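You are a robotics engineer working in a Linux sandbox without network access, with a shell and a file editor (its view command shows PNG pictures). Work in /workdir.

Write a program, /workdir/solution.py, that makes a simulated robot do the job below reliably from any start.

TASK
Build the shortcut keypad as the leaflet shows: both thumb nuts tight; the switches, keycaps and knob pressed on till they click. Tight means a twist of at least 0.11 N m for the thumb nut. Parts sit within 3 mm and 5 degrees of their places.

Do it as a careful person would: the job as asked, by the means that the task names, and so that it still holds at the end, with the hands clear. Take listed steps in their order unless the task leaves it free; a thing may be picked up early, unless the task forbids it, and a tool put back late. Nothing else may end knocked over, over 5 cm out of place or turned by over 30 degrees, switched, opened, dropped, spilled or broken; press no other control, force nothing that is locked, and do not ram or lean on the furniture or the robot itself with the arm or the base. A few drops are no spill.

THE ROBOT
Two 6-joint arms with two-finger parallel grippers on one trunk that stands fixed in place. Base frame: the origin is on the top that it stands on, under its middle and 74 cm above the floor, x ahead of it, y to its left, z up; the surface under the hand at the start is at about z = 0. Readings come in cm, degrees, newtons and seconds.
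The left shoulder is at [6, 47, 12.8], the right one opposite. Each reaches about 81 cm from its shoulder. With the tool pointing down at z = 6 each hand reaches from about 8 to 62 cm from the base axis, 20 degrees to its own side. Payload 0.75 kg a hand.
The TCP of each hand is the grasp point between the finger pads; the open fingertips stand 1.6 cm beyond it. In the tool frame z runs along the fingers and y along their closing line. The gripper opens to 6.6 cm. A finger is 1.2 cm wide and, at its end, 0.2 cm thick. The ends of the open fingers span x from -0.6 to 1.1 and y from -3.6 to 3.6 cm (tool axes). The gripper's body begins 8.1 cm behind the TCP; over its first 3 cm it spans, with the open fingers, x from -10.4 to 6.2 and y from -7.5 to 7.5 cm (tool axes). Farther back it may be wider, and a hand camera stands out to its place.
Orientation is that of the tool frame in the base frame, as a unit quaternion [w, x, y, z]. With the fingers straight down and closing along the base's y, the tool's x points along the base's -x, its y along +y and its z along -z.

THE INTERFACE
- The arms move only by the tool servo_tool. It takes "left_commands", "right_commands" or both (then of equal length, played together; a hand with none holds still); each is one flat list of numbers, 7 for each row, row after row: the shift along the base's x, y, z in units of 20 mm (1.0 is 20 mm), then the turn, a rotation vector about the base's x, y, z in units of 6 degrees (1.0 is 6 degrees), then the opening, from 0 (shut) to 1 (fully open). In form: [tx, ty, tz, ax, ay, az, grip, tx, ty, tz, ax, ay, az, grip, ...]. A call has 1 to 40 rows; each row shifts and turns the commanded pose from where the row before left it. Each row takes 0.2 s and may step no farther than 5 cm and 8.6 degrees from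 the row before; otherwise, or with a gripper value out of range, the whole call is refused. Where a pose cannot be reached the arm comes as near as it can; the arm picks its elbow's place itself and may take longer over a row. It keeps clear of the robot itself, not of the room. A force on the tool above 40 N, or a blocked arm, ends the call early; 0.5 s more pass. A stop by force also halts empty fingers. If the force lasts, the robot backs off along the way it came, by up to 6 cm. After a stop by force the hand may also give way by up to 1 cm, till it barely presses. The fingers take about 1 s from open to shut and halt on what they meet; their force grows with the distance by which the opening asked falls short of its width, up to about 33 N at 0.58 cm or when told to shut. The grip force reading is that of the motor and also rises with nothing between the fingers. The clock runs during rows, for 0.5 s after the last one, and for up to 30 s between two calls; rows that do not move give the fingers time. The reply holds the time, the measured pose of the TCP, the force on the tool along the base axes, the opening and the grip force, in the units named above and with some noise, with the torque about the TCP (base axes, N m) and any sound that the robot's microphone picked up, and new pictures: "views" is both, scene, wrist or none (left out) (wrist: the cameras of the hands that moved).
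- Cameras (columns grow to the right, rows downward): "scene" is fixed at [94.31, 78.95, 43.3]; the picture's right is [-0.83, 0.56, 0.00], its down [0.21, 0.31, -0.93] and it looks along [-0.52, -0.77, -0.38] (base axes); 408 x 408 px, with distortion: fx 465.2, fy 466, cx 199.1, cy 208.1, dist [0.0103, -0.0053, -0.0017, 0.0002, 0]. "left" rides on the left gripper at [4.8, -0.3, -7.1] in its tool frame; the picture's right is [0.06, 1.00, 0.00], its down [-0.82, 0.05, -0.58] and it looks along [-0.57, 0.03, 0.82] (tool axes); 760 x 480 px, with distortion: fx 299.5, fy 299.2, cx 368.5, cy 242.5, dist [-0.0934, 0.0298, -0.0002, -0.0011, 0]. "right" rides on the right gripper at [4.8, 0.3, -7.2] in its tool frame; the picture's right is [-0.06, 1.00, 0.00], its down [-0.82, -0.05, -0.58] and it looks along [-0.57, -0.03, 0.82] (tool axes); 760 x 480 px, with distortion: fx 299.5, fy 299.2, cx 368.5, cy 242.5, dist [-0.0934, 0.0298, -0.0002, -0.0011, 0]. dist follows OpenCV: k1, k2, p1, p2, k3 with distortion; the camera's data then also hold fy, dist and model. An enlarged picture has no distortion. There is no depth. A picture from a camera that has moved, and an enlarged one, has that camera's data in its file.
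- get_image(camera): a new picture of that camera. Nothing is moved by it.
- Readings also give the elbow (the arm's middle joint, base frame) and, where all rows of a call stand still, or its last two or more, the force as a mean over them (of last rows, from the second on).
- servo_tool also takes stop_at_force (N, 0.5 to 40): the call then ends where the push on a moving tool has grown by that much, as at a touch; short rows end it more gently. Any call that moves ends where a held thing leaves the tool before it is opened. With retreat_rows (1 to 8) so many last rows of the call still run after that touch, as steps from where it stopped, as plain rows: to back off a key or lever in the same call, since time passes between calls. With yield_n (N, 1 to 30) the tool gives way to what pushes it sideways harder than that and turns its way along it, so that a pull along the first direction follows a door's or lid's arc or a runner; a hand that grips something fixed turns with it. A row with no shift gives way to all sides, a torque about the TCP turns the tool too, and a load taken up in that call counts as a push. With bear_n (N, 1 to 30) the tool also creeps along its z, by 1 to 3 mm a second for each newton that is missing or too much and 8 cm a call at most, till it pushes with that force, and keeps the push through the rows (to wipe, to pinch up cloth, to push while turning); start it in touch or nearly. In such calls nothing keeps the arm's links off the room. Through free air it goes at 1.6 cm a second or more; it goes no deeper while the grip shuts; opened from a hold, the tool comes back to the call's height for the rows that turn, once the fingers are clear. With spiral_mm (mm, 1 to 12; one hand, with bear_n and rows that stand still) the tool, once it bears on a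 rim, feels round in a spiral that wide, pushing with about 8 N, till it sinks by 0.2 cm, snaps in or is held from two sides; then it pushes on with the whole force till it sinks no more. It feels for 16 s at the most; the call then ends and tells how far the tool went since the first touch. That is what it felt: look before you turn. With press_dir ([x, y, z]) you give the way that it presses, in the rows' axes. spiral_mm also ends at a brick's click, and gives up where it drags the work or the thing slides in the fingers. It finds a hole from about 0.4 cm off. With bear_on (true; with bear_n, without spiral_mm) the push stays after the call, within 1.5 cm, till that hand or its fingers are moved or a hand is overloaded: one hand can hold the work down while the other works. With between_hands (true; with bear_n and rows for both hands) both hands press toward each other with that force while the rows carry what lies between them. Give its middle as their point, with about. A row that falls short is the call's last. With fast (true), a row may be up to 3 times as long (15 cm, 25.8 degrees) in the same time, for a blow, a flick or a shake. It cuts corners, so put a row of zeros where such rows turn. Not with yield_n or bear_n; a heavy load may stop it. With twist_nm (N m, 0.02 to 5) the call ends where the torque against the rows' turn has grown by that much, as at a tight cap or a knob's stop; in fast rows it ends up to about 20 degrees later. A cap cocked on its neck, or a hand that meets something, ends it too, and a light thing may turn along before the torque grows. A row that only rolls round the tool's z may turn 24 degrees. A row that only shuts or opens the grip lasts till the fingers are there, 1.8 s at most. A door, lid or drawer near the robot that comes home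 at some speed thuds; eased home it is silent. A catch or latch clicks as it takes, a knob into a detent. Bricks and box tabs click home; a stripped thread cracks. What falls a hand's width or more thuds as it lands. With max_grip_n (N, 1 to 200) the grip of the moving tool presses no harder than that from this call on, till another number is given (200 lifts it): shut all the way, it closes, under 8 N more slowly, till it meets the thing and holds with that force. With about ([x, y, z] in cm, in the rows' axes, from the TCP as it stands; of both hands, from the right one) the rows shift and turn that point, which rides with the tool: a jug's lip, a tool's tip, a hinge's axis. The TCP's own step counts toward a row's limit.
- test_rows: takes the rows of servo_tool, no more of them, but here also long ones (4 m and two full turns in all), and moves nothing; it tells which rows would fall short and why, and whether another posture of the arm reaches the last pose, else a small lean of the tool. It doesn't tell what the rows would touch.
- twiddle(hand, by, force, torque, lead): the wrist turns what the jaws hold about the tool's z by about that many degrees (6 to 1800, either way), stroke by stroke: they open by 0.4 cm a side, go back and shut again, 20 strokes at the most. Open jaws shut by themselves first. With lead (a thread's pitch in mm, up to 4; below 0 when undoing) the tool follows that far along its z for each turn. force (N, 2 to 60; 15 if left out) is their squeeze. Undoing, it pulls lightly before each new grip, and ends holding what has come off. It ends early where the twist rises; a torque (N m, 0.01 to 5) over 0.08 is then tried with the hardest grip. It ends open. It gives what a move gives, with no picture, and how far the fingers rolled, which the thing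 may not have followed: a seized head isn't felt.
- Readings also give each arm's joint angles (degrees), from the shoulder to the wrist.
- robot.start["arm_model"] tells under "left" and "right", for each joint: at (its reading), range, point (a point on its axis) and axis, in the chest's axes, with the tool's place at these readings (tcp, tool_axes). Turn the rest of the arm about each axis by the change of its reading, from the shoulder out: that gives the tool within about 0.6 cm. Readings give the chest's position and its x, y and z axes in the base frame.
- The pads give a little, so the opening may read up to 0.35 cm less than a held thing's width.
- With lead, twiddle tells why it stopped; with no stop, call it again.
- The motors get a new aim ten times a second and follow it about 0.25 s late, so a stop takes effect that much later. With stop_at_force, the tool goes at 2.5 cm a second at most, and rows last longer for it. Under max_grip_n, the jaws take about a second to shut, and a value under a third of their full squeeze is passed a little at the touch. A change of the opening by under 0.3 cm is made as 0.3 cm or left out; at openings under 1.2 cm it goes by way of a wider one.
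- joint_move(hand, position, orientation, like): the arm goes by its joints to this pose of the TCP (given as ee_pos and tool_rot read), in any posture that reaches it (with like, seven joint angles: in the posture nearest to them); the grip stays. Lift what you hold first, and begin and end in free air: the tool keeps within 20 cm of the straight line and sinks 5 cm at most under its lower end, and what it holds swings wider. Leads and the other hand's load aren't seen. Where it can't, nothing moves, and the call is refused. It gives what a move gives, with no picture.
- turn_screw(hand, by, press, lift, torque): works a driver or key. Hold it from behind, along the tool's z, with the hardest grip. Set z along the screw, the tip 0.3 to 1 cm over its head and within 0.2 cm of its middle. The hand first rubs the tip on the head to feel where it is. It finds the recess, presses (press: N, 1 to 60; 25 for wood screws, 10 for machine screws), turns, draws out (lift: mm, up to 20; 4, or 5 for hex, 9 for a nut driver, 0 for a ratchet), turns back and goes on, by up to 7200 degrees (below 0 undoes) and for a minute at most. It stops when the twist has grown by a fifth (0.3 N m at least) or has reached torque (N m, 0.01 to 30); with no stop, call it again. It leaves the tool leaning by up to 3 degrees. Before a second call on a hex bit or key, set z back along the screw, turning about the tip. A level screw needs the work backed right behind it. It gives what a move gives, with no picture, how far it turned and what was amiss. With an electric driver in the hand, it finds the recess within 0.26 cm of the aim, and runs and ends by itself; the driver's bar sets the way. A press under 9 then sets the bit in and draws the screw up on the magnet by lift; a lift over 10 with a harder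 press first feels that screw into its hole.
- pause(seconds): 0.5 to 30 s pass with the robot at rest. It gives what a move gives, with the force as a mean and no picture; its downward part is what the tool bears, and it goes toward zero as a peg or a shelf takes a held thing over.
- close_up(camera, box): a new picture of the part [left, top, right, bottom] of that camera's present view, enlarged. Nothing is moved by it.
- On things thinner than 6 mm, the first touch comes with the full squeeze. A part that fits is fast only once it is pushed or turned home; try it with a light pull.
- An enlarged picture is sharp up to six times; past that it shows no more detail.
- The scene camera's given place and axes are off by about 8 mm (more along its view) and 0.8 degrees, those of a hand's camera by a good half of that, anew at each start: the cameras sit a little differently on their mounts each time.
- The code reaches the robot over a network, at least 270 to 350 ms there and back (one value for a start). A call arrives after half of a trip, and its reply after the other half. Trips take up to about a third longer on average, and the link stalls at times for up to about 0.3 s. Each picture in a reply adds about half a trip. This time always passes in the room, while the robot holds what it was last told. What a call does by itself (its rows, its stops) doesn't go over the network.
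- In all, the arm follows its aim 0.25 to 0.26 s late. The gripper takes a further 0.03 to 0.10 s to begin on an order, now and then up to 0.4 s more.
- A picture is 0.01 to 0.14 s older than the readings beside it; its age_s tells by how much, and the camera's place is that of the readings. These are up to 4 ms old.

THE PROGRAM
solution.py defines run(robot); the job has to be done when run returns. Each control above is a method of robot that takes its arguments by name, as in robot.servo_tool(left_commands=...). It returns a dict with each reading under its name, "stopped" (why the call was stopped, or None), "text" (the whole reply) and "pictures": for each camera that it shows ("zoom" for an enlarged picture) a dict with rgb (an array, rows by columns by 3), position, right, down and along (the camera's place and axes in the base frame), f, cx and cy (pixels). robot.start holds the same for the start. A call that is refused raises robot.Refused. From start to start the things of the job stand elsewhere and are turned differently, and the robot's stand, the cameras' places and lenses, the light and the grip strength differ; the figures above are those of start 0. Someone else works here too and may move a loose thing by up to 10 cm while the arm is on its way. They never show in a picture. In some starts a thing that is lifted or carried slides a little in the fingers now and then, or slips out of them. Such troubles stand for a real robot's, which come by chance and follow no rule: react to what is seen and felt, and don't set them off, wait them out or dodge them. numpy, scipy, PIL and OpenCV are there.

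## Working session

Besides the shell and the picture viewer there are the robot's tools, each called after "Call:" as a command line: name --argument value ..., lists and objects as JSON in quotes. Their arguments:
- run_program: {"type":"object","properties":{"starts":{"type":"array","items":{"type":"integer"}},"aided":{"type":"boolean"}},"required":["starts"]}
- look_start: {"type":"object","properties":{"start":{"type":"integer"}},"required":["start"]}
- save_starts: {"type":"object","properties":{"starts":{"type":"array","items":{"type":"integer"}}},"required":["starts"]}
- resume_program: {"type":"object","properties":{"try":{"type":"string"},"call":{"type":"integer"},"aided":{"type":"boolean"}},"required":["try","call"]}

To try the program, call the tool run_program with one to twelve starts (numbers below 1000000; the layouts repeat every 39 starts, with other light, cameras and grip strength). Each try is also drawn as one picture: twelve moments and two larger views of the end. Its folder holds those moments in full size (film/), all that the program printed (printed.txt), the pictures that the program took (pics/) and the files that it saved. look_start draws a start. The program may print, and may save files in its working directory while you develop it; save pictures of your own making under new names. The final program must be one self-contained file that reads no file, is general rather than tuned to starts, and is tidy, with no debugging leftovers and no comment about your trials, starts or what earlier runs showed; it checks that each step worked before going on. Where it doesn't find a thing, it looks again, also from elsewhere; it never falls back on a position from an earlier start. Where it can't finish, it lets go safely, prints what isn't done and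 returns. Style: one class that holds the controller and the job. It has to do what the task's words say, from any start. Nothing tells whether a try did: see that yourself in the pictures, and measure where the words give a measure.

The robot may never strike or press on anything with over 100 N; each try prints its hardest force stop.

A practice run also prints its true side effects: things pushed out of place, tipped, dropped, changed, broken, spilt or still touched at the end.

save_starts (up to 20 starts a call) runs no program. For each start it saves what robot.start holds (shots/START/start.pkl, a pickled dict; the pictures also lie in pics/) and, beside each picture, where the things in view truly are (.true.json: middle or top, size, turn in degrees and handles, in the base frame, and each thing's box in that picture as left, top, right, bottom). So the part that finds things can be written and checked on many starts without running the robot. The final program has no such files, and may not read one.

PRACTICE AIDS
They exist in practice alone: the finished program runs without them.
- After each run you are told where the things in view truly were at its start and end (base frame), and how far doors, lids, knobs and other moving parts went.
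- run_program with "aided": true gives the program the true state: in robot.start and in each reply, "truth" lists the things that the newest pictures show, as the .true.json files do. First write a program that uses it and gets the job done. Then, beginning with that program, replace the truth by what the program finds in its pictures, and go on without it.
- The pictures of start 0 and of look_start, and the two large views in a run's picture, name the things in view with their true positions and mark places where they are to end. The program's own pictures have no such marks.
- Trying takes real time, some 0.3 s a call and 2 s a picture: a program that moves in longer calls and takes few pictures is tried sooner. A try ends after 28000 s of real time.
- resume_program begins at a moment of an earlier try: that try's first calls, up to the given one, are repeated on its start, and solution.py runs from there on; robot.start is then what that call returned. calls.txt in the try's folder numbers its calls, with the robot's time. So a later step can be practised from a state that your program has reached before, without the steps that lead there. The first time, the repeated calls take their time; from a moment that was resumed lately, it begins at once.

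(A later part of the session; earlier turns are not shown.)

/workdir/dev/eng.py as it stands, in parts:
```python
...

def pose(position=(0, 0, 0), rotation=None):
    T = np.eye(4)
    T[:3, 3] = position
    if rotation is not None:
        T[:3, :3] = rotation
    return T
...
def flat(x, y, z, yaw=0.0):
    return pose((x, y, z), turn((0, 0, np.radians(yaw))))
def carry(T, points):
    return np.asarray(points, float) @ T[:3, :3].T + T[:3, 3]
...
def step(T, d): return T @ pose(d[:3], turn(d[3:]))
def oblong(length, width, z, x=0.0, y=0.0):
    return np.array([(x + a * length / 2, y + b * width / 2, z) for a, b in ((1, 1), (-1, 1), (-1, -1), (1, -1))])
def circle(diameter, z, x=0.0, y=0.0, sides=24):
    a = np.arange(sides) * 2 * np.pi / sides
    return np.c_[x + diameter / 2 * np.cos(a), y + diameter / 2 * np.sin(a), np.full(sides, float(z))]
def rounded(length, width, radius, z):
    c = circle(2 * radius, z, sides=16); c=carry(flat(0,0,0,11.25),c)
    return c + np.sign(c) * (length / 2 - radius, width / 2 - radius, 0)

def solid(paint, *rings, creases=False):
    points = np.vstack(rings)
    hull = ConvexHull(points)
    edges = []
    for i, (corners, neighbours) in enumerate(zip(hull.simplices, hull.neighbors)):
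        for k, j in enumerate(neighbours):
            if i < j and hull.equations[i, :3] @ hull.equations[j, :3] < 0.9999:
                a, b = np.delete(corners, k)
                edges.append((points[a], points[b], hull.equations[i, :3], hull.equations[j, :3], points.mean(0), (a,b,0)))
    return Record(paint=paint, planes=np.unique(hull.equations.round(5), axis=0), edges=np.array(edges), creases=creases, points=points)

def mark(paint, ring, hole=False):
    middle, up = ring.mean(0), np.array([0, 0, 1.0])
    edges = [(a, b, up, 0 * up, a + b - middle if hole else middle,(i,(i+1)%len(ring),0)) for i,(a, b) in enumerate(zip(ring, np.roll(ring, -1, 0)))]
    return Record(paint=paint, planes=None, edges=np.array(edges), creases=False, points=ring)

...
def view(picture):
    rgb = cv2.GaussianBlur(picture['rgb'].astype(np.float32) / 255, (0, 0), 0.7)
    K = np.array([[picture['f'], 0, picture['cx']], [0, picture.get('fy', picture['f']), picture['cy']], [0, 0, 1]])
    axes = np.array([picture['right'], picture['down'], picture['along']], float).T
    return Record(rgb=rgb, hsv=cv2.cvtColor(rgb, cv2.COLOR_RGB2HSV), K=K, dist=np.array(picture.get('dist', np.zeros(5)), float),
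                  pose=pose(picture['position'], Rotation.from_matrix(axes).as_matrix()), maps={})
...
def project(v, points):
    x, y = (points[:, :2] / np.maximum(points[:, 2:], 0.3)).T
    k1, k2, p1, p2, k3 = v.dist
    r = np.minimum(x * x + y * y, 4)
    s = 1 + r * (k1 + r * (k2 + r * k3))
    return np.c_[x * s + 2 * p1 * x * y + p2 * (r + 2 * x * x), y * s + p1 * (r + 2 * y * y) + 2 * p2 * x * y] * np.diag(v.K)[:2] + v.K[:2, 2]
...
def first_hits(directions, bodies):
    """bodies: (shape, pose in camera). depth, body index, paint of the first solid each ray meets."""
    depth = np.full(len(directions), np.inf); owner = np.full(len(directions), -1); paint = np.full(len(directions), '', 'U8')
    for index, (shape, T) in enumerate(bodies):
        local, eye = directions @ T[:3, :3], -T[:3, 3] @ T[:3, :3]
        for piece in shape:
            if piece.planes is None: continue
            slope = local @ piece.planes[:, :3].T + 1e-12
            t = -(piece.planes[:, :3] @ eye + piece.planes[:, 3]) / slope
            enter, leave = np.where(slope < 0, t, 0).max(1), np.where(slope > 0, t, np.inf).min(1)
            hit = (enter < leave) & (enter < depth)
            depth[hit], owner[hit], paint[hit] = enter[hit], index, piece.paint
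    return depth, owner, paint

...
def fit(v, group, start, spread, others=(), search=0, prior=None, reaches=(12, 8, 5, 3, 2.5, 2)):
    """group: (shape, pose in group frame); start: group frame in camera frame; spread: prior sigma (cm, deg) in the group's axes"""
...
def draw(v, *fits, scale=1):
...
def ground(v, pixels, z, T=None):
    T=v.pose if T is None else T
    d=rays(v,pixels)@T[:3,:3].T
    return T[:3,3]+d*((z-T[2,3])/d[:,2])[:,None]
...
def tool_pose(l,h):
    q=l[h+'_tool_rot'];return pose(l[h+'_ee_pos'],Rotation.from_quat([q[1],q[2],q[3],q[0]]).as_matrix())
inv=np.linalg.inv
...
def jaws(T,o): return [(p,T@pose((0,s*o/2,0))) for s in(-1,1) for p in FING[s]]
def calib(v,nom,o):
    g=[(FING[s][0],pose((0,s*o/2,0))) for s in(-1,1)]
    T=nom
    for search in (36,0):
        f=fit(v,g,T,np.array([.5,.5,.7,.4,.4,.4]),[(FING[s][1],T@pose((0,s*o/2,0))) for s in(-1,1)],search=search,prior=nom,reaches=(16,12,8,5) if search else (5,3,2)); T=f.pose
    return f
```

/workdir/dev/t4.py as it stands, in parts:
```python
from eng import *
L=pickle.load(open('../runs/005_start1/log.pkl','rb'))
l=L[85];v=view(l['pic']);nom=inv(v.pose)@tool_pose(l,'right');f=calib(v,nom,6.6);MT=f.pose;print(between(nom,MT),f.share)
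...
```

View /workdir/dev/m.png

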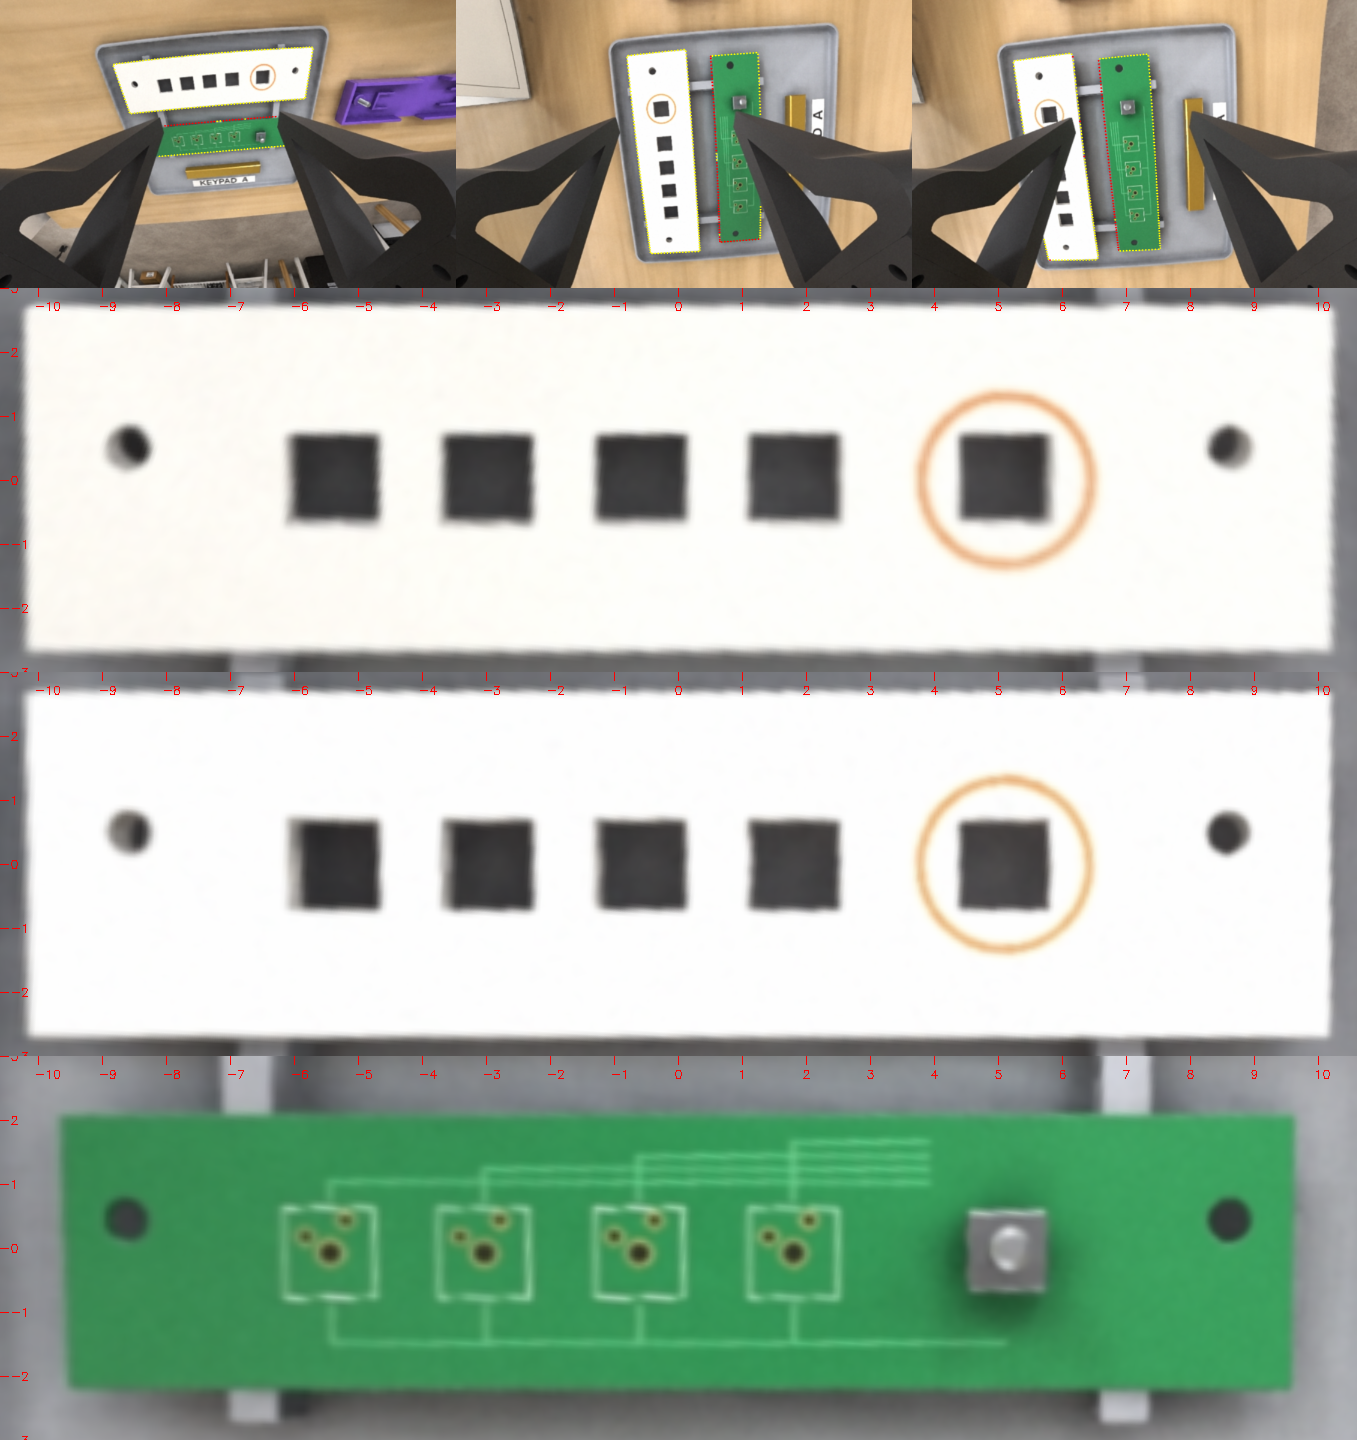

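```bash
cd /workdir/dev; python3 - <<'E'
s=open('eng.py').read()
s=s.replace("def solid(paint, *rings, creases=False):","def solid(paint, *rings, creases=False, hollow=False):").replace("creases=creases, points=points)","creases=creases, points=points, hollow=hollow)")
s=s.replace("            hit = (enter < leave) & (enter < depth)\n            depth[hit], owner[hit], paint[hit] = enter[hit], index, piece.paint","            surface = leave if piece.hollow else enter\n            hit = (enter < leave) & (surface < depth)\n            depth[hit], owner[hit], paint[hit] = surface[hit], index, piece.paint")
s=s.replace("points = np.vstack(rings)\n    hull","points = np.vstack(rings)\n    if FAST[0]: return Record(points=points)\n    hull").replace("def pose(position","FAST=[0]\ndef pose(position",1)
s=s.replace("    middle, up = ring.mean(0)","    if FAST[0]: return Record(points=ring)\n    middle, up = ring.mean(0)")
open('eng.py','w').write(s)
E
cat > ba.py <<'E'
from eng import *
from scipy.optimize import least_squares
from scipy.sparse import lil_matrix
def ba(model,p,free,obs,iters=4,spread=np.array([2,2,2,5,5,5.]),psig=None,out=None):
    """model(p)->[(shape,pose)] ; obs: list of dict(v,T (world in cam),others)"""
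    for it in range(iters):
        G=model(p)
        for o in obs:
            o['f']=fit(o['v'],G,o['T'],spread,o['others'],search=o.get('search',40) if it==0 else 0,reaches=(20,12,8,5,3) if it==0 else (8,5,4) if it<iters-2 else (4,3)); o['T']=o['f'].pose
        use=[o for o in obs if o['f'].samples is not None and o['f'].share>.3]
        offs=np.cumsum([0]+[len(pc.points) for sh,_ in G for pc in sh]); base=np.cumsum([0]+[len(sh) for sh,_ in G])
        for o in use:
            s=o['f'].samples;m=s.trust>0;k=offs[base[s.owner[m]]+s.ids[m,0].astype(int)]
            o['c']=(k+s.ids[m,1].astype(int),k+s.ids[m,2].astype(int),s.ids[m,3:4],s.goal[m],s.normal[m])
        x=np.r_[[p[k] for k in free],np.zeros(6*len(use))];n=len(free);x00=x.copy()
        def verts(xs):
            FAST[0]=1;G=model({**p,**dict(zip(free,xs))});FAST[0]=0
            return np.vstack([carry(T,pc.points) for sh,T in G for pc in sh])
        def r1(o,V,d):
            a,b,t,g,nn=o['c'];return ((project(o['v'],carry(step(o['T'],d),V[a]*(1-t)+V[b]*t))-g)*nn).sum(1)
        for gn in range(6):
            V=verts(x[:n]);Vs=[verts(x[:n]+e*1e-4) for e in np.eye(n)]
            H=np.diag(np.r_[np.full(n,1/.3**2),np.tile([1,1,1,100,100,100],len(use))]);g=H@(x-x00);R=[]
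            for i,o in enumerate(use):
                d=x[n+6*i:][:6];r=r1(o,V,d);R.append(r)
                J=np.array([(r1(o,W,d)-r)/1e-4 for W in Vs]+[(r1(o,V,d+e*1e-5)-r)/1e-5 for e in np.eye(6)]).T
                w=1/(1+(r/(1.5 if it<iters-2 else .6))**2);ix=np.r_[:n,n+6*i:n+6*i+6]
                H[np.ix_(ix,ix)]+=J.T*w@J;g[ix]+=J.T@(w*r)
            x-=np.linalg.solve(H,g)
        p={**p,**dict(zip(free,x[:n]))}
        for i,o in enumerate(use): o['T']=step(o['T'],x[n+6*i:][:6])
        print('it',it,len(use),'med',np.median(np.abs(np.concatenate(R))).round(3),'share',np.round([o['f'].share for o in obs],2))
    sg=np.sqrt(np.diag(inv(H)))
    print(', '.join('%s=%.3f(%.3f)'%(k,p[k],s) for k,s in zip(free,sg)))
    return p
L=pickle.load(open('../runs/005_start1/log.pkl','rb'))
MT={}
for h,i in(('right',85),('left',119)):
    l=L[i];v=view(l['pic']);MT[h]=calib(v,inv(v.pose)@tool_pose(l,h),6.6).pose
def mk(idx,W):
    return [dict(v=(v:=view(L[i]['pic'])),T=MT[L[i]['hand']]@inv(tool_pose(L[i],L[i]['hand']))@W,others=jaws(MT[L[i]['hand']],6.6),i=i,search=40 if L[i]['tag']!='zoom' else 100) for i in idx]
def report(obs,W):
    out=[]
    for o in obs:
        l=L[o['i']];h=l['hand'];Tt=W@inv(o['T'])@MT[h];Tr=o['v'].pose@inv(inv(tool_pose(L[85 if h=='right' else 119],h))@view(L[85 if h=='right' else 119]['pic']).pose)
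        print(o['i'],l['tag'],'%.2f'%o['f'].share,Tr[:3,3].round(1),'dp',(Tt[:3,3]-Tr[:3,3]).round(2),'dr',Rotation.from_matrix(Tt[:3,:3]@Tr[:3,:3].T).as_rotvec(degrees=True).round(2))
        out.append((h,l['tag'],Tr,Tt,l['cmd'],o['f'].share))
    return out
def show(obs,ks,cols=2,sc=1): 
    ims=[cv2.resize(draw(obs[k]['v'],obs[k]['f']),None,fx=sc,fy=sc) for k in ks]
    cv2.imwrite('m.png',np.vstack([np.hstack(ims[i:i+cols]) for i in range(0,len(ims),cols)]))
E
cat > t5.py <<'E'
from ba import *
def model(P):
    p=Record(**P)
    plate=[solid('white',oblong(20.4,p.pw,p.pz),oblong(20.4,p.pw,1.7))]+[mark('white',oblong(p.cut,p.cut,1.7,x),True) for x in (p.k0,p.k0+p.pitch,p.k0+2*p.pitch,p.k0+3*p.pitch,p.enc)]+[mark('white',circle(p.hd,1.7,s*p.hx,p.hy,12),True) for s in(-1,1)]
    board=[solid('green',oblong(p.bl,p.bw,p.bz0),oblong(p.bl,p.bw,p.bz1))]+[mark('green',circle(p.bhd,p.bz1,s*p.bhx,p.bhy,12),True) for s in(-1,1)]+[mark('green',circle(p.sd,p.bz1,p.k0+i*p.pitch,0,8),True) for i in range(4)]
    board+=[solid('grey',oblong(p.es,p.es,p.bz1,p.benc),oblong(p.es,p.es,p.ez,p.benc)),solid('grey',circle(.6,p.ez,p.benc,0,12),circle(.6,3.1,p.benc,0,12))]
    weight=[solid('brass',oblong(p.wl,p.ww,.45),oblong(p.wl,p.ww,p.wz))]
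    tray=[solid('grey',rounded(p.tl-2*p.fl,p.tw-2*p.fl,p.tr,0),rounded(p.tl,p.tw,p.tr,p.tz),hollow=True)]
    return [(plate,flat(0,0,0)),(board,flat(p.bx,p.by,0,p.ba)),(weight,flat(p.wx,p.wy,0,p.wa)),(tray,flat(p.tx,p.ty,0,p.ta))]
P=dict(pw=5.4,pz=1.3,cut=1.44,k0=-5.4,pitch=2.4,enc=5.1,hd=.7,hx=8.6,hy=.5,bl=19.2,bw=4.4,bz0=1.22,bz1=1.38,bhd=.7,bhx=8.6,bhy=.5,sd=.5,es=1.2,benc=5.1,ez=2.0,wl=11,ww=1.6,wz=1.45,tl=24,tw=21,fl=.3,tr=1.5,tz=1.2,bx=0,by=-7.2,ba=0,wx=0,wy=-13.2,wa=0,tx=0,ty=-6.4,ta=0)
W=flat(39.5,-27.9,0,90)
obs=mk([2,4,6,8,10,12,14,16,18,20,22,24,27,30,33,36,39,42,45,48,51,54,62],W)
import sys
o=obs[6];f=fit(o['v'],model(P)[:3],o['T'],np.array([2,2,2,5,5,5.]),o['others'],search=40,reaches=(20,12,8,5,3))
print(carry(np.eye(4),ground(o['v'],np.array([[257,165],[265,410],[440,32],[470,430],[620,190],[613,410]]),1.2,inv(f.pose))))
P=ba(model,P,list(P),obs,iters=5)
pickle.dump(report(obs,W),open('errA.pkl','wb'))
show(obs,[0,6,7,11])
E
time python3 t5.py
```

```text
[[  6.501   4.891   1.2  ]
 [ -9.494   6.751   1.2  ]
 [ 12.863  -6.115   1.2  ]
 [-12.014  -7.041   1.2  ]
 [  3.416 -16.484   1.2  ]
 [-11.494 -16.986   1.2  ]]
it 0 23 med 0.157 share [0.67 0.71 0.69 0.72 0.69 0.68 0.75 0.71 0.66 0.74 0.54 0.62 0.72 0.71 0.7  0.7  0.71 0.71 0.71 0.72 0.71 0.7  0.68]
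it 1 23 med 0.152 share [0.96 0.96 0.94 0.95 0.96 0.97 0.96 0.92 0.89 0.93 0.84 0.82 0.92 0.91 0.9  0.91 0.9  0.9  0.9  0.92 0.91 0.89 0.91]
it 2 23 med 0.15 share [0.96 0.96 0.95 0.97 0.96 0.97 0.98 0.96 0.96 0.96 0.96 0.96 0.97 0.96 0.96 0.95 0.97 0.95 0.96 0.96 0.96 0.94 0.96]
it 3 23 med 0.128 share [0.96 0.96 0.95 0.97 0.96 0.97 0.98 0.95 0.96 0.96 0.97 0.95 0.97 0.96 0.96 0.95 0.96 0.95 0.97 0.96 0.96 0.94 0.96]
it 4 23 med 0.126 share [0.96 0.96 0.95 0.96 0.96 0.97 0.98 0.95 0.97 0.97 0.96 0.96 0.96 0.96 0.95 0.95 0.97 0.95 0.96 0.96 0.96 0.95 0.96]
pw=5.410(0.004), pz=1.679(0.012), cut=1.421(0.003), k0=-5.411(0.005), pitch=2.402(0.002), enc=5.078(0.006), hd=0.651(0.009), hx=8.595(0.007), hy=0.504(0.006), bl=19.155(0.015), bw=4.257(0.005), bz0=1.326(0.015), bz1=1.465(0.009), bhd=0.669(0.008), bhx=8.589(0.008), bhy=0.515(0.006), sd=0.272(0.005), es=1.119(0.009), benc=5.086(0.008), ez=2.274(0.032), wl=10.994(0.016), ww=1.612(0.007), wz=1.332(0.012), tl=23.984(0.016), tw=22.007(0.014), fl=0.300(0.300), tr=1.269(0.029), tz=1.163(0.008), bx=-0.007(0.004), by=-7.201(0.004), ba=-0.037(0.021), wx=-0.010(0.009), wy=-13.219(0.008), wa=-0.062(0.039), tx=0.009(0.005), ty=-6.380(0.006), ta=-0.037(0.022)
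2 A 0.96 [ 39.8 -28.1  13.5] dp [-0.21  0.23  0.17] dr [ 3.    0.07 -0.73]
4 A 0.96 [ 39.8 -28.2  13.8] dp [-0.24  0.19  0.16] dr [ 2.95  0.12 -0.74]
6 A 0.95 [ 40.8 -28.1  14.7] dp [-0.25  0.13  0.15] dr [ 2.81  0.08 -0.69]
8 A 0.96 [ 41.  -28.2  14.1] dp [-0.12  0.24  0.18] dr [ 2.84  0.02 -0.66]
10 A 0.96 [ 40.7 -28.3  14.2] dp [-0.1   0.17  0.14] dr [ 2.87 -0.09 -0.6 ]
12 A 0.97 [ 40.6 -30.   10.1] dp [-0.06  0.2   0.12] dr [ 2.75 -0.21 -0.88]
14 A 0.98 [ 40.7 -25.    9.4] dp [0.23 0.02 0.46] dr [ 2.37 -0.45 -1.63]
16 A 0.95 [ 43.7 -28.1   9.6] dp [-0.11  0.19  0.14] dr [ 2.73 -0.21 -0.81]
18 A 0.97 [ 46.6 -29.8   9.7] dp [-0.05  0.17  0.11] dr [ 2.7  -0.44 -0.81]
20 A 0.97 [ 46.8 -25.    8.6] dp [0.22 0.02 0.46] dr [ 2.38 -0.58 -1.57]
22 A 0.96 [ 51.7 -28.3   9.5] dp [-0.01  0.18  0.09] dr [ 2.67 -0.27 -0.58]
24 A 0.96 [ 52.6 -28.2   8.1] dp [0.21 0.07 0.37] dr [ 2.45 -0.63 -1.24]
27 back 0.96 [ 43.7 -29.2   8.5] dp [-0.08  0.21  0.11] dr [ 2.67 -0.28 -0.88]
30 back 0.96 [ 43.6 -29.    9.7] dp [-0.08  0.2   0.12] dr [ 2.71 -0.23 -0.84]
33 back 0.95 [ 43.8 -29.    8.3] dp [-0.08  0.2   0.11] dr [ 2.66 -0.26 -0.91]
36 back 0.95 [ 43.7 -29.4   9.5] dp [-0.06  0.2   0.12] dr [ 2.68 -0.32 -0.84]
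39 back 0.97 [ 43.8 -29.    9.8] dp [-0.06  0.21  0.11] dr [ 2.71 -0.27 -0.81]
42 back 0.95 [ 43.4 -29.2   8. ] dp [-0.07  0.2   0.12] dr [ 2.68 -0.27 -0.93]
45 back 0.96 [ 43.5 -29.1   8.3] dp [-0.07  0.19  0.12] dr [ 2.7  -0.26 -0.91]
48 back 0.96 [ 43.6 -29.1   8.6] dp [-0.07  0.2   0.11] dr [ 2.69 -0.27 -0.89]
51 back 0.96 [ 43.7 -29.3   9.6] dp [-0.09  0.21  0.13] dr [ 2.68 -0.3  -0.82]
54 back 0.95 [ 43.7 -29.    8.4] dp [-0.09  0.23  0.1 ] dr [ 2.67 -0.27 -0.85]
62 A 0.96 [ 46.6 -32.9   7.5] dp [ 0.32 -0.05  0.35] dr [ 2.07 -0.93 -1.67]
real	0m11.632s
user	0m15.717s
sys	0m0.469s
```

View /workdir/dev/m.png

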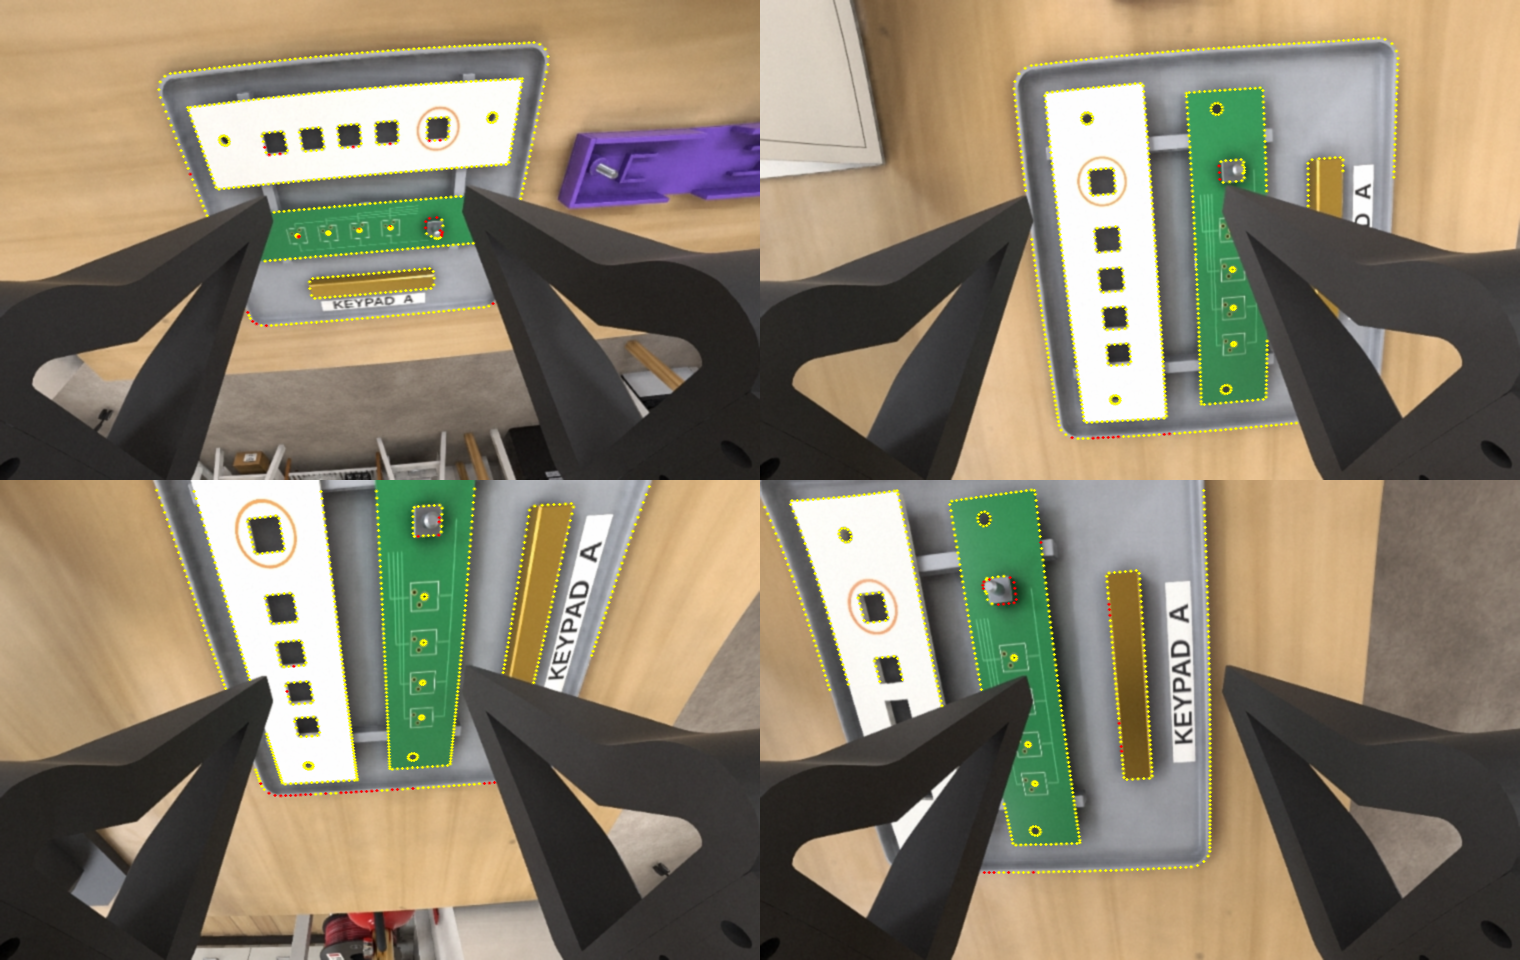

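```bash
cd /workdir
cd dev; cat > t6.py <<'E'
from ba import *
def block(paint,x0,x1,y0,y1,z0,z1,**k): return solid(paint,oblong(x1-x0,y1-y0,z0,(x0+x1)/2,(y0+y1)/2),oblong(x1-x0,y1-y0,z1,(x0+x1)/2,(y0+y1)/2),**k)
def model(P):
    p=Record(**P);a,b=20.38/2,p.w/2
    c=[block('purple',-a,a,-b,b,p.z0,p.fz)]
    for s in(-1,1):
        c+=[block('purple',s*a,s*(a-p.t),-b,b,p.z0,p.h,creases=True)]
        for u in(-1,1):
            c+=[block('purple',s*p.n,s*(a-p.t),u*b,u*(b-p.t),p.z0,p.h,creases=True),block('purple',s*p.px0,s*p.px1,u*p.py,u*(p.py+p.pt),p.fz,p.ph,creases=True)]
        c+=[block('purple',s*p.px1,s*(p.px1+p.pt),-p.py-p.pt,p.py+p.pt,p.fz,p.ph,creases=True)]
        c+=[solid('purple',circle(p.pd,p.fz,s*p.hx,p.hy,12),circle(p.pd,p.pz,s*p.hx,p.hy,12),creases=False),mark('purple',circle(p.pd,p.pz,s*p.hx,p.hy,12))]
        c[-1].creases=True
        c+=[solid('grey',circle(p.sd,p.pz,s*p.hx,p.hy,12),circle(p.sd,p.sz0,s*p.hx,p.hy,12),circle(p.td,p.sz,s*p.hx,p.hy,12))]
    return [(c,np.eye(4))]
P=dict(w=5.38,z0=0.03,fz=.3,t=.3,h=1.8,n=1.5,px0=3.7,px1=5.6,py=.9,pt=.25,ph=.7,pd=1.2,pz=1.4,hx=8.6,hy=.5,sd=.6,sz0=3.0,td=.35,sz=3.2)
W=flat(43.8,-1.9,0,89)
obs=mk([65,67,69,71,72,74,76,78,80,81,83,134,136,137,57,60],W)
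for o in obs:
    if L[o['i']]['tag']=='zoom': o['T']=None
G=model(P)
prev=None
for o in obs:
    if o['T'] is not None:
        o['T']=fit(o['v'],G,o['T'],np.array([2,2,2,4,4,4.]),o['others'],search=50,reaches=(25,20,12,8,5,3)).pose;prev=o['T']
    else: o['T']=prev
    o['search']=10
obs=obs[:-2]
P=ba(model,P,[k for k in P if k!='z0'],obs,iters=6)
report(obs,W)
show(obs,[1,4,9,13])
E
time python3 t6.py
```

```text
it 0 14 med 0.236 share [0.9  0.87 0.86 0.91 0.8  0.9  0.83 0.91 0.79 0.91 0.8  0.8  0.82 0.83]
it 1 14 med 0.175 share [0.9  0.91 0.91 0.92 0.83 0.93 0.89 0.93 0.85 0.92 0.86 0.83 0.86 0.87]
it 2 14 med 0.177 share [0.9  0.91 0.91 0.92 0.87 0.92 0.89 0.93 0.84 0.89 0.86 0.83 0.86 0.86]
it 3 14 med 0.176 share [0.9  0.91 0.9  0.92 0.86 0.93 0.89 0.93 0.84 0.89 0.86 0.83 0.85 0.86]
it 4 14 med 0.155 share [0.89 0.91 0.91 0.92 0.86 0.81 0.89 0.94 0.85 0.88 0.86 0.83 0.85 0.86]
it 5 14 med 0.156 share [0.9  0.91 0.91 0.92 0.86 0.81 0.9  0.94 0.84 0.87 0.86 0.83 0.85 0.86]
w=5.376(0.005), fz=0.196(0.026), t=0.373(0.001), h=1.578(0.009), n=1.625(0.008), px0=3.633(0.019), px1=5.571(0.006), py=0.868(0.003), pt=0.268(0.005), ph=0.720(0.011), pd=1.200(0.300), pz=1.413(0.017), hx=8.607(0.005), hy=0.492(0.003), sd=0.608(0.006), sz0=2.813(0.019), td=0.345(0.205), sz=3.029(0.153)
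65 case 0.90 [ 41.8 -12.4  14.6] dp [0.09 0.11 0.37] dr [ 2.8  -0.29 -0.93]
67 case 0.91 [43.9 -3.5 10.4] dp [0.23 0.1  0.52] dr [ 2.72  0.57 -1.05]
69 case 0.91 [43.9 -4.1  7.9] dp [0.25 0.11 0.5 ] dr [ 2.62  0.54 -1.25]
71 case 0.92 [ 43.7 -10.    5.6] dp [0.3  0.19 0.38] dr [ 2.27  0.41 -1.38]
72 zoom 0.86 [ 43.7 -10.    5.7] dp [0.26 0.18 0.34] dr [ 2.48  0.26 -1.36]
74 case 0.81 [ 42.9 -10.3   8.4] dp [0.5  0.29 0.11] dr [ 2.83  5.14 -0.62]
76 case 0.90 [ 41.1 -10.5   6.6] dp [-0.14  0.32  0.12] dr [ 2.86  1.01 -0.64]
78 case 0.94 [ 41.8 -12.1   6.8] dp [-0.19  0.25  0.05] dr [ 2.99  0.77 -0.61]
80 case 0.84 [ 43.9 -12.    7.6] dp [-0.13  0.18  0.04] dr [ 2.9   1.11 -0.48]
81 zoom 0.87 [ 43.9 -12.    7.6] dp [-0.15  0.19  0.01] dr [ 2.78  0.9  -0.49]
83 case 0.86 [43.8 -6.3  7. ] dp [0.01 0.12 0.35] dr [ 2.85  1.05 -0.85]
134 case 0.83 [43.8 12.4 10. ] dp [ 0.06 -0.4  -0.3 ] dr [ 1.24 -3.13  0.77]
136 case 0.85 [43.8  7.2  7.4] dp [-0.07 -0.4  -0.49] dr [ 1.15 -2.79  0.65]
137 zoom 0.86 [43.8  7.2  7.4] dp [-0.09 -0.43 -0.5 ] dr [ 1.47 -2.77  0.69]Traceback (most recent call last):
  File "/workdir/dev/t6.py", line 30, in <module>
    show(obs,[1,4,9,13])
    ~~~~^^^^^^^^^^^^^^^^
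  File "/workdir/dev/ba.py", line 51, in show
    cv2.imwrite('m.png',np.vstack([np.hstack(ims[i:i+cols]) for i in range(0,len(ims),cols)]))
                                   ~~~~~~~~~^^^^^^^^^^^^^^^
    return _nx.concatenate(arrs, 1, dtype=dtype, casting=casting)
           ~~~~~~~~~~~~~~~^^^^^^^^^^^^^^^^^^^^^^^^^^^^^^^^^^^^^^^
ValueError: all the input array dimensions except for the concatenation axis must match exactly, but along dimension 0, the array at index 0 has size 480 and the array at index 1 has size 479

real	0m8.682s
user	0m8.698s
sys	0m0.340s
```

View /workdir/dev/m.png

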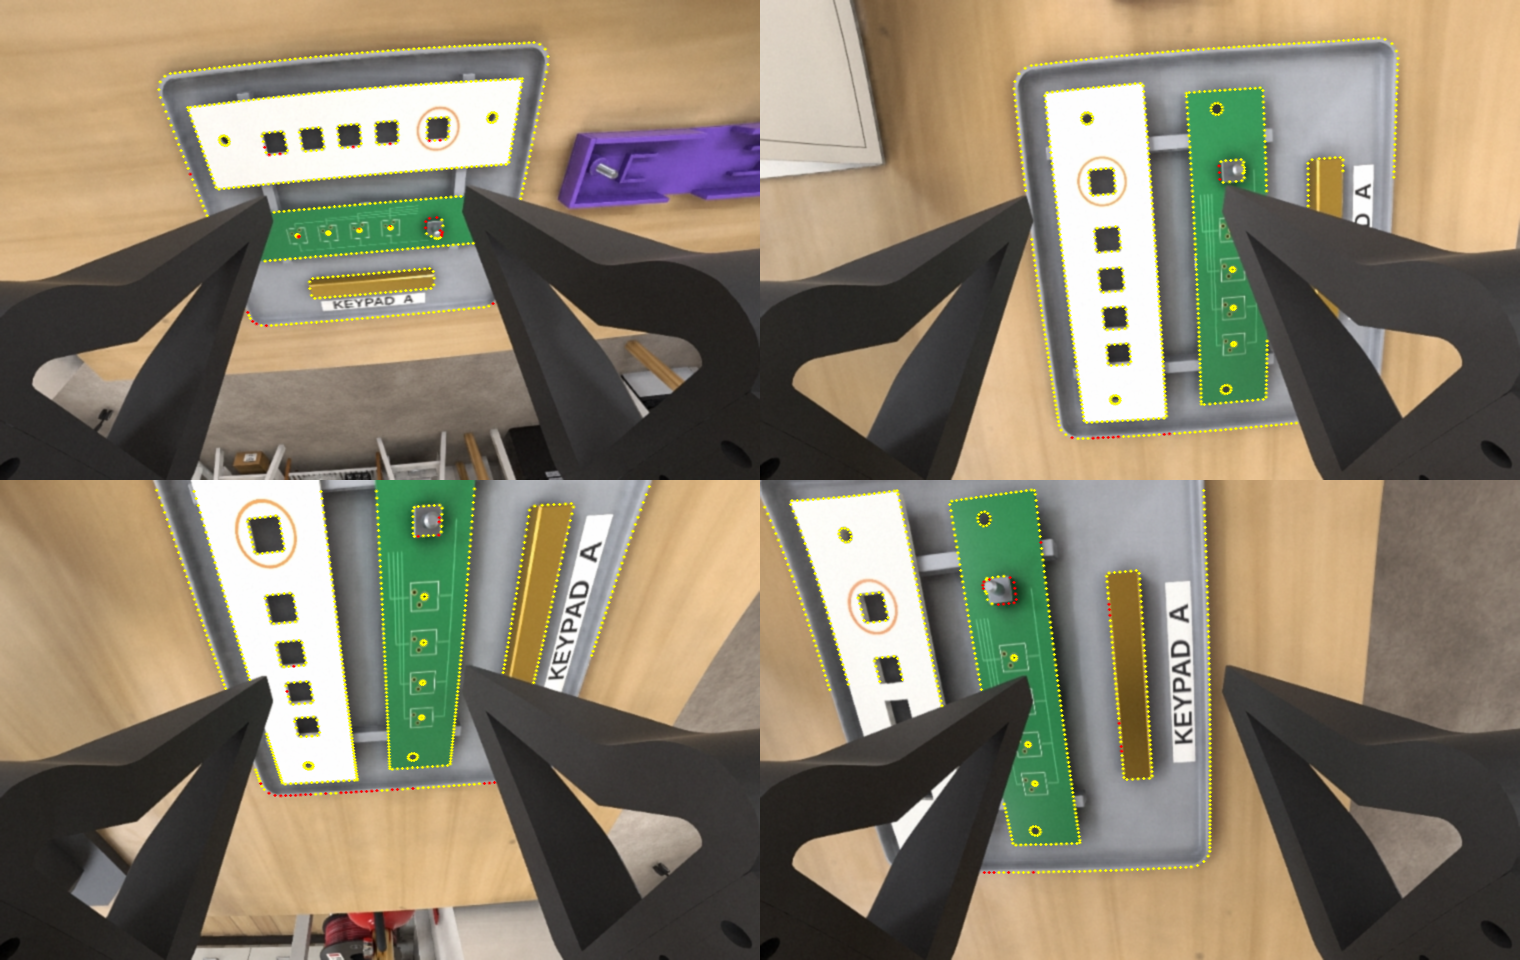

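```bash
cd /workdir/dev; sed -i "s/cv2.resize(draw(obs\[k\]\['v'\],obs\[k\]\['f'\]),None,fx=sc,fy=sc)/cv2.resize(draw(obs[k]['v'],obs[k]['f']),(int(760*sc),int(480*sc)))/" ba.py; python3 t6.py >/dev/null; cp m.png m1.png
cat > t7.py <<'E'
from ba import *
def model(P):
    p=Record(**P);G=[]
    for i,c in enumerate(['yellow','blue','red','green']):
        G.append(([solid(c,oblong(p.cw,p.cw,0),oblong(p.cw,p.cw,p.ch0),oblong(p.ct,p.ct,p.ch),creases=True)],flat(p.cx+(i-1.5)*p.cp,p.cy,.45)))
    for i in range(4):
        G.append(([solid('dark',oblong(p.sb,p.sb,0),oblong(p.sb,p.sb,p.s0)),solid('dark',oblong(p.sw,p.sw,p.s0),oblong(p.sw,p.sw,p.s1),oblong(p.st,p.st,p.s2),creases=True),mark('red',oblong(p.rw,p.rw,p.s3)),solid('red',oblong(.4,.4,p.s2),oblong(.4,.4,1.5))],flat(p.sx+(i-1.5)*p.cp,p.sy,.45)))
    for i in range(2):
        G.append(([solid('dark',circle(p.nd,0),circle(p.nd,p.nh))],flat(p.nx+i*p.np,p.ny,.45)))
    G.append(([solid('orange',circle(p.kd,0),circle(p.kd,p.k1),circle(p.kt,p.kh))],flat(p.kx,p.ky,.45)))
    G.append(([solid('grey',rounded(p.tl-.6,p.tw-.6,p.tr,0),rounded(p.tl,p.tw,p.tr,p.tz),hollow=True)],np.eye(4)))
    return G
P=dict(cw=1.8,ch0=.4,ct=1.5,ch=1.2,cx=0,cp=5,cy=6.6,sb=1.39,s0=.5,sw=1.56,s1=.7,st=1.3,s2=1.1,rw=.7,s3=1.12,sx=0,sy=.75,nd=2.45,nh=1.4,nx=-7,np=6.5,ny=-5.2,kd=2.35,k1=1.5,kt=2.1,kh=1.7,kx=6.5,ky=-5.2,tl=24,tw=20,tr=1.27,tz=1.16)
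W=flat(48,24,0,93)
obs=mk([96,98,100,102,104,105,107,108,110,111,113,114,116,117,119,120,128,129],W)
G=model(P)
for o in obs:
    if L[o['i']]['tag']!='zoom':
        o['T']=fit(o['v'],G[:9],o['T'],np.array([2,2,2,4,4,4.]),o['others'],search=50,reaches=(25,20,12,8,5,3)).pose;prev=o['T']
    else: o['T']=prev
    o['search']=10
P=ba(model,P,['tl','tw','cy','sy','ny','ky','cx','sx','nx','kx'],[o for o in obs if L[o['i']]['tag']!='zoom'],iters=4)
for k,o in enumerate(obs):
    if L[o['i']]['tag']=='zoom': o['T']=obs[k-1]['T']
P=ba(model,P,[k for k in P if k not in('tr','tz')],obs,iters=6,spread=np.array([.5,.5,.5,1,1,1.]))
report(obs,W)
show(obs,[0,5,9,11,13,17],3,.8)
E
python3 t7.py; python3 -c "
import cv2,numpy as np
a=cv2.imread('m1.png');b=cv2.imread('m.png');a=cv2.resize(a,(b.shape[1],int(a.shape[0]*b.shape[1]/a.shape[1])));cv2.imwrite('m.png',np.vstack([a,b]))"
```

```text
it 0 11 med 0.443 share [0.65 0.58 0.55 0.35 0.5  0.67 0.57 0.68 0.51 0.45 0.58]
it 1 11 med 0.463 share [0.73 0.89 0.68 0.68 0.61 0.81 0.76 0.76 0.63 0.59 0.58]
it 2 11 med 0.377 share [0.72 0.91 0.71 0.75 0.63 0.84 0.79 0.8  0.72 0.74 0.58]
it 3 11 med 0.374 share [0.71 0.91 0.7  0.75 0.64 0.84 0.81 0.81 0.73 0.76 0.59]
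tl=24.022(0.013), tw=21.641(0.055), cy=6.771(0.029), sy=0.945(0.028), ny=-5.004(0.028), ky=-5.045(0.028), cx=0.008(0.008), sx=0.006(0.008), nx=-6.999(0.009), kx=6.503(0.010)
it 0 17 med 0.348 share [0.68 0.9  0.7  0.75 0.51 0.55 0.86 0.92 0.79 0.63 0.81 0.57 0.72 0.27 0.76 0.36 0.57 0.57]
it 1 17 med 0.358 share [0.8  0.92 0.69 0.79 0.62 0.93 0.89 0.9  0.86 0.62 0.8  0.74 0.75 0.23 0.85 0.36 0.76 0.61]
it 2 18 med 0.306 share [0.93 0.94 0.85 0.9  0.74 0.92 0.88 0.89 0.86 0.62 0.78 0.74 0.75 0.33 0.83 0.46 0.77 0.62]
it 3 18 med 0.303 share [0.93 0.94 0.86 0.9  0.77 0.93 0.87 0.92 0.86 0.79 0.77 0.7  0.84 0.36 0.85 0.46 0.76 0.65]
it 4 18 med 0.239 share [0.93 0.93 0.86 0.89 0.78 0.94 0.88 0.95 0.87 0.81 0.76 0.64 0.85 0.38 0.85 0.48 0.76 0.65]
it 5 18 med 0.235 share [0.92 0.93 0.85 0.89 0.78 0.94 0.87 0.94 0.87 0.8  0.78 0.51 0.84 0.4  0.85 0.48 0.75 0.66]
cw=1.810(0.008), ch0=0.817(0.005), ct=1.483(0.007), ch=1.208(0.006), cx=0.004(0.007), cp=5.125(0.023), cy=6.754(0.031), sb=1.318(0.011), s0=0.471(0.009), sw=1.599(0.007), s1=0.882(0.006), st=1.278(0.006), s2=1.161(0.006), rw=0.737(0.004), s3=1.164(0.006), sx=0.000(0.007), sy=0.811(0.009), nd=2.538(0.015), nh=1.182(0.016), nx=-7.365(0.034), np=6.826(0.032), ny=-5.503(0.025), kd=2.447(0.017), k1=1.635(0.022), kt=2.142(0.185), kh=1.774(0.065), kx=6.676(0.030), ky=-5.368(0.026), tl=24.715(0.111), tw=22.670(0.101)
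96 B 0.92 [41.5 25.1 20.1] dp [-0.07 -0.23  0.78] dr [ 1.89 -2.98  0.08]
98 B 0.93 [47.4 24.1 12. ] dp [-0.06 -0.27  0.54] dr [ 1.89 -3.12 -0.41]
100 B 0.85 [42.8 24.3 10.9] dp [ 0.   -0.44  0.51] dr [ 1.93 -3.16 -0.77]
102 B 0.89 [47.6 24.1 11.9] dp [ 0.17 -0.11  0.51] dr [ 1.92 -2.65 -0.21]
104 B 0.78 [40.9 26.4  4. ] dp [-0.18 -0.18  0.28] dr [ 1.57 -3.01 -1.29]
105 zoom 0.94 [40.9 26.4  4. ] dp [-0.21 -0.18  0.28] dr [ 1.53 -3.18 -1.29]
107 B 0.87 [43.6 26.3  5. ] dp [-0.16 -0.21  0.31] dr [ 1.59 -2.99 -1.14]
108 zoom 0.94 [43.6 26.3  5. ] dp [-0.2  -0.23  0.32] dr [ 1.73 -3.62 -1.12]
110 B 0.87 [46.6 26.5  5. ] dp [-0.09 -0.22  0.3 ] dr [ 1.75 -2.82 -1.05]
111 zoom 0.80 [46.6 26.5  5. ] dp [-0.11 -0.23  0.3 ] dr [ 1.65 -3.02 -1.06]
113 B 0.78 [49.6 26.5  4.9] dp [-0.01 -0.23  0.33] dr [ 1.91 -2.82 -0.86]
114 zoom 0.51 [49.6 26.5  5. ] dp [-1.02 -0.21  0.78] dr [  1.21 -15.23  -1.47]
116 B 0.84 [52.5 24.5  4.9] dp [ 0.03 -0.32  0.32] dr [ 1.9  -3.04 -0.65]
117 zoom 0.40 [52.5 24.5  4.9] dp [ 0.12 -0.26  0.14] dr [ 1.54 -3.31 -4.13]
119 B 0.85 [55.5 24.2  4.9] dp [ 0.15 -0.36  0.28] dr [ 2.09 -2.62 -0.16]
120 zoom 0.48 [55.5 24.2  4.9] dp [ 0.33 -0.42 -0.13] dr [ 2.   -1.88 -1.96]
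128 B 0.75 [43.7 26.2  4.1] dp [-0.39 -0.85  0.54] dr [ 0.19 -2.6  -2.38]
129 zoom 0.66 [43.7 26.2  4.1] dp [-0.39 -0.85  0.53] dr [ 0.17 -2.49 -2.37]
```

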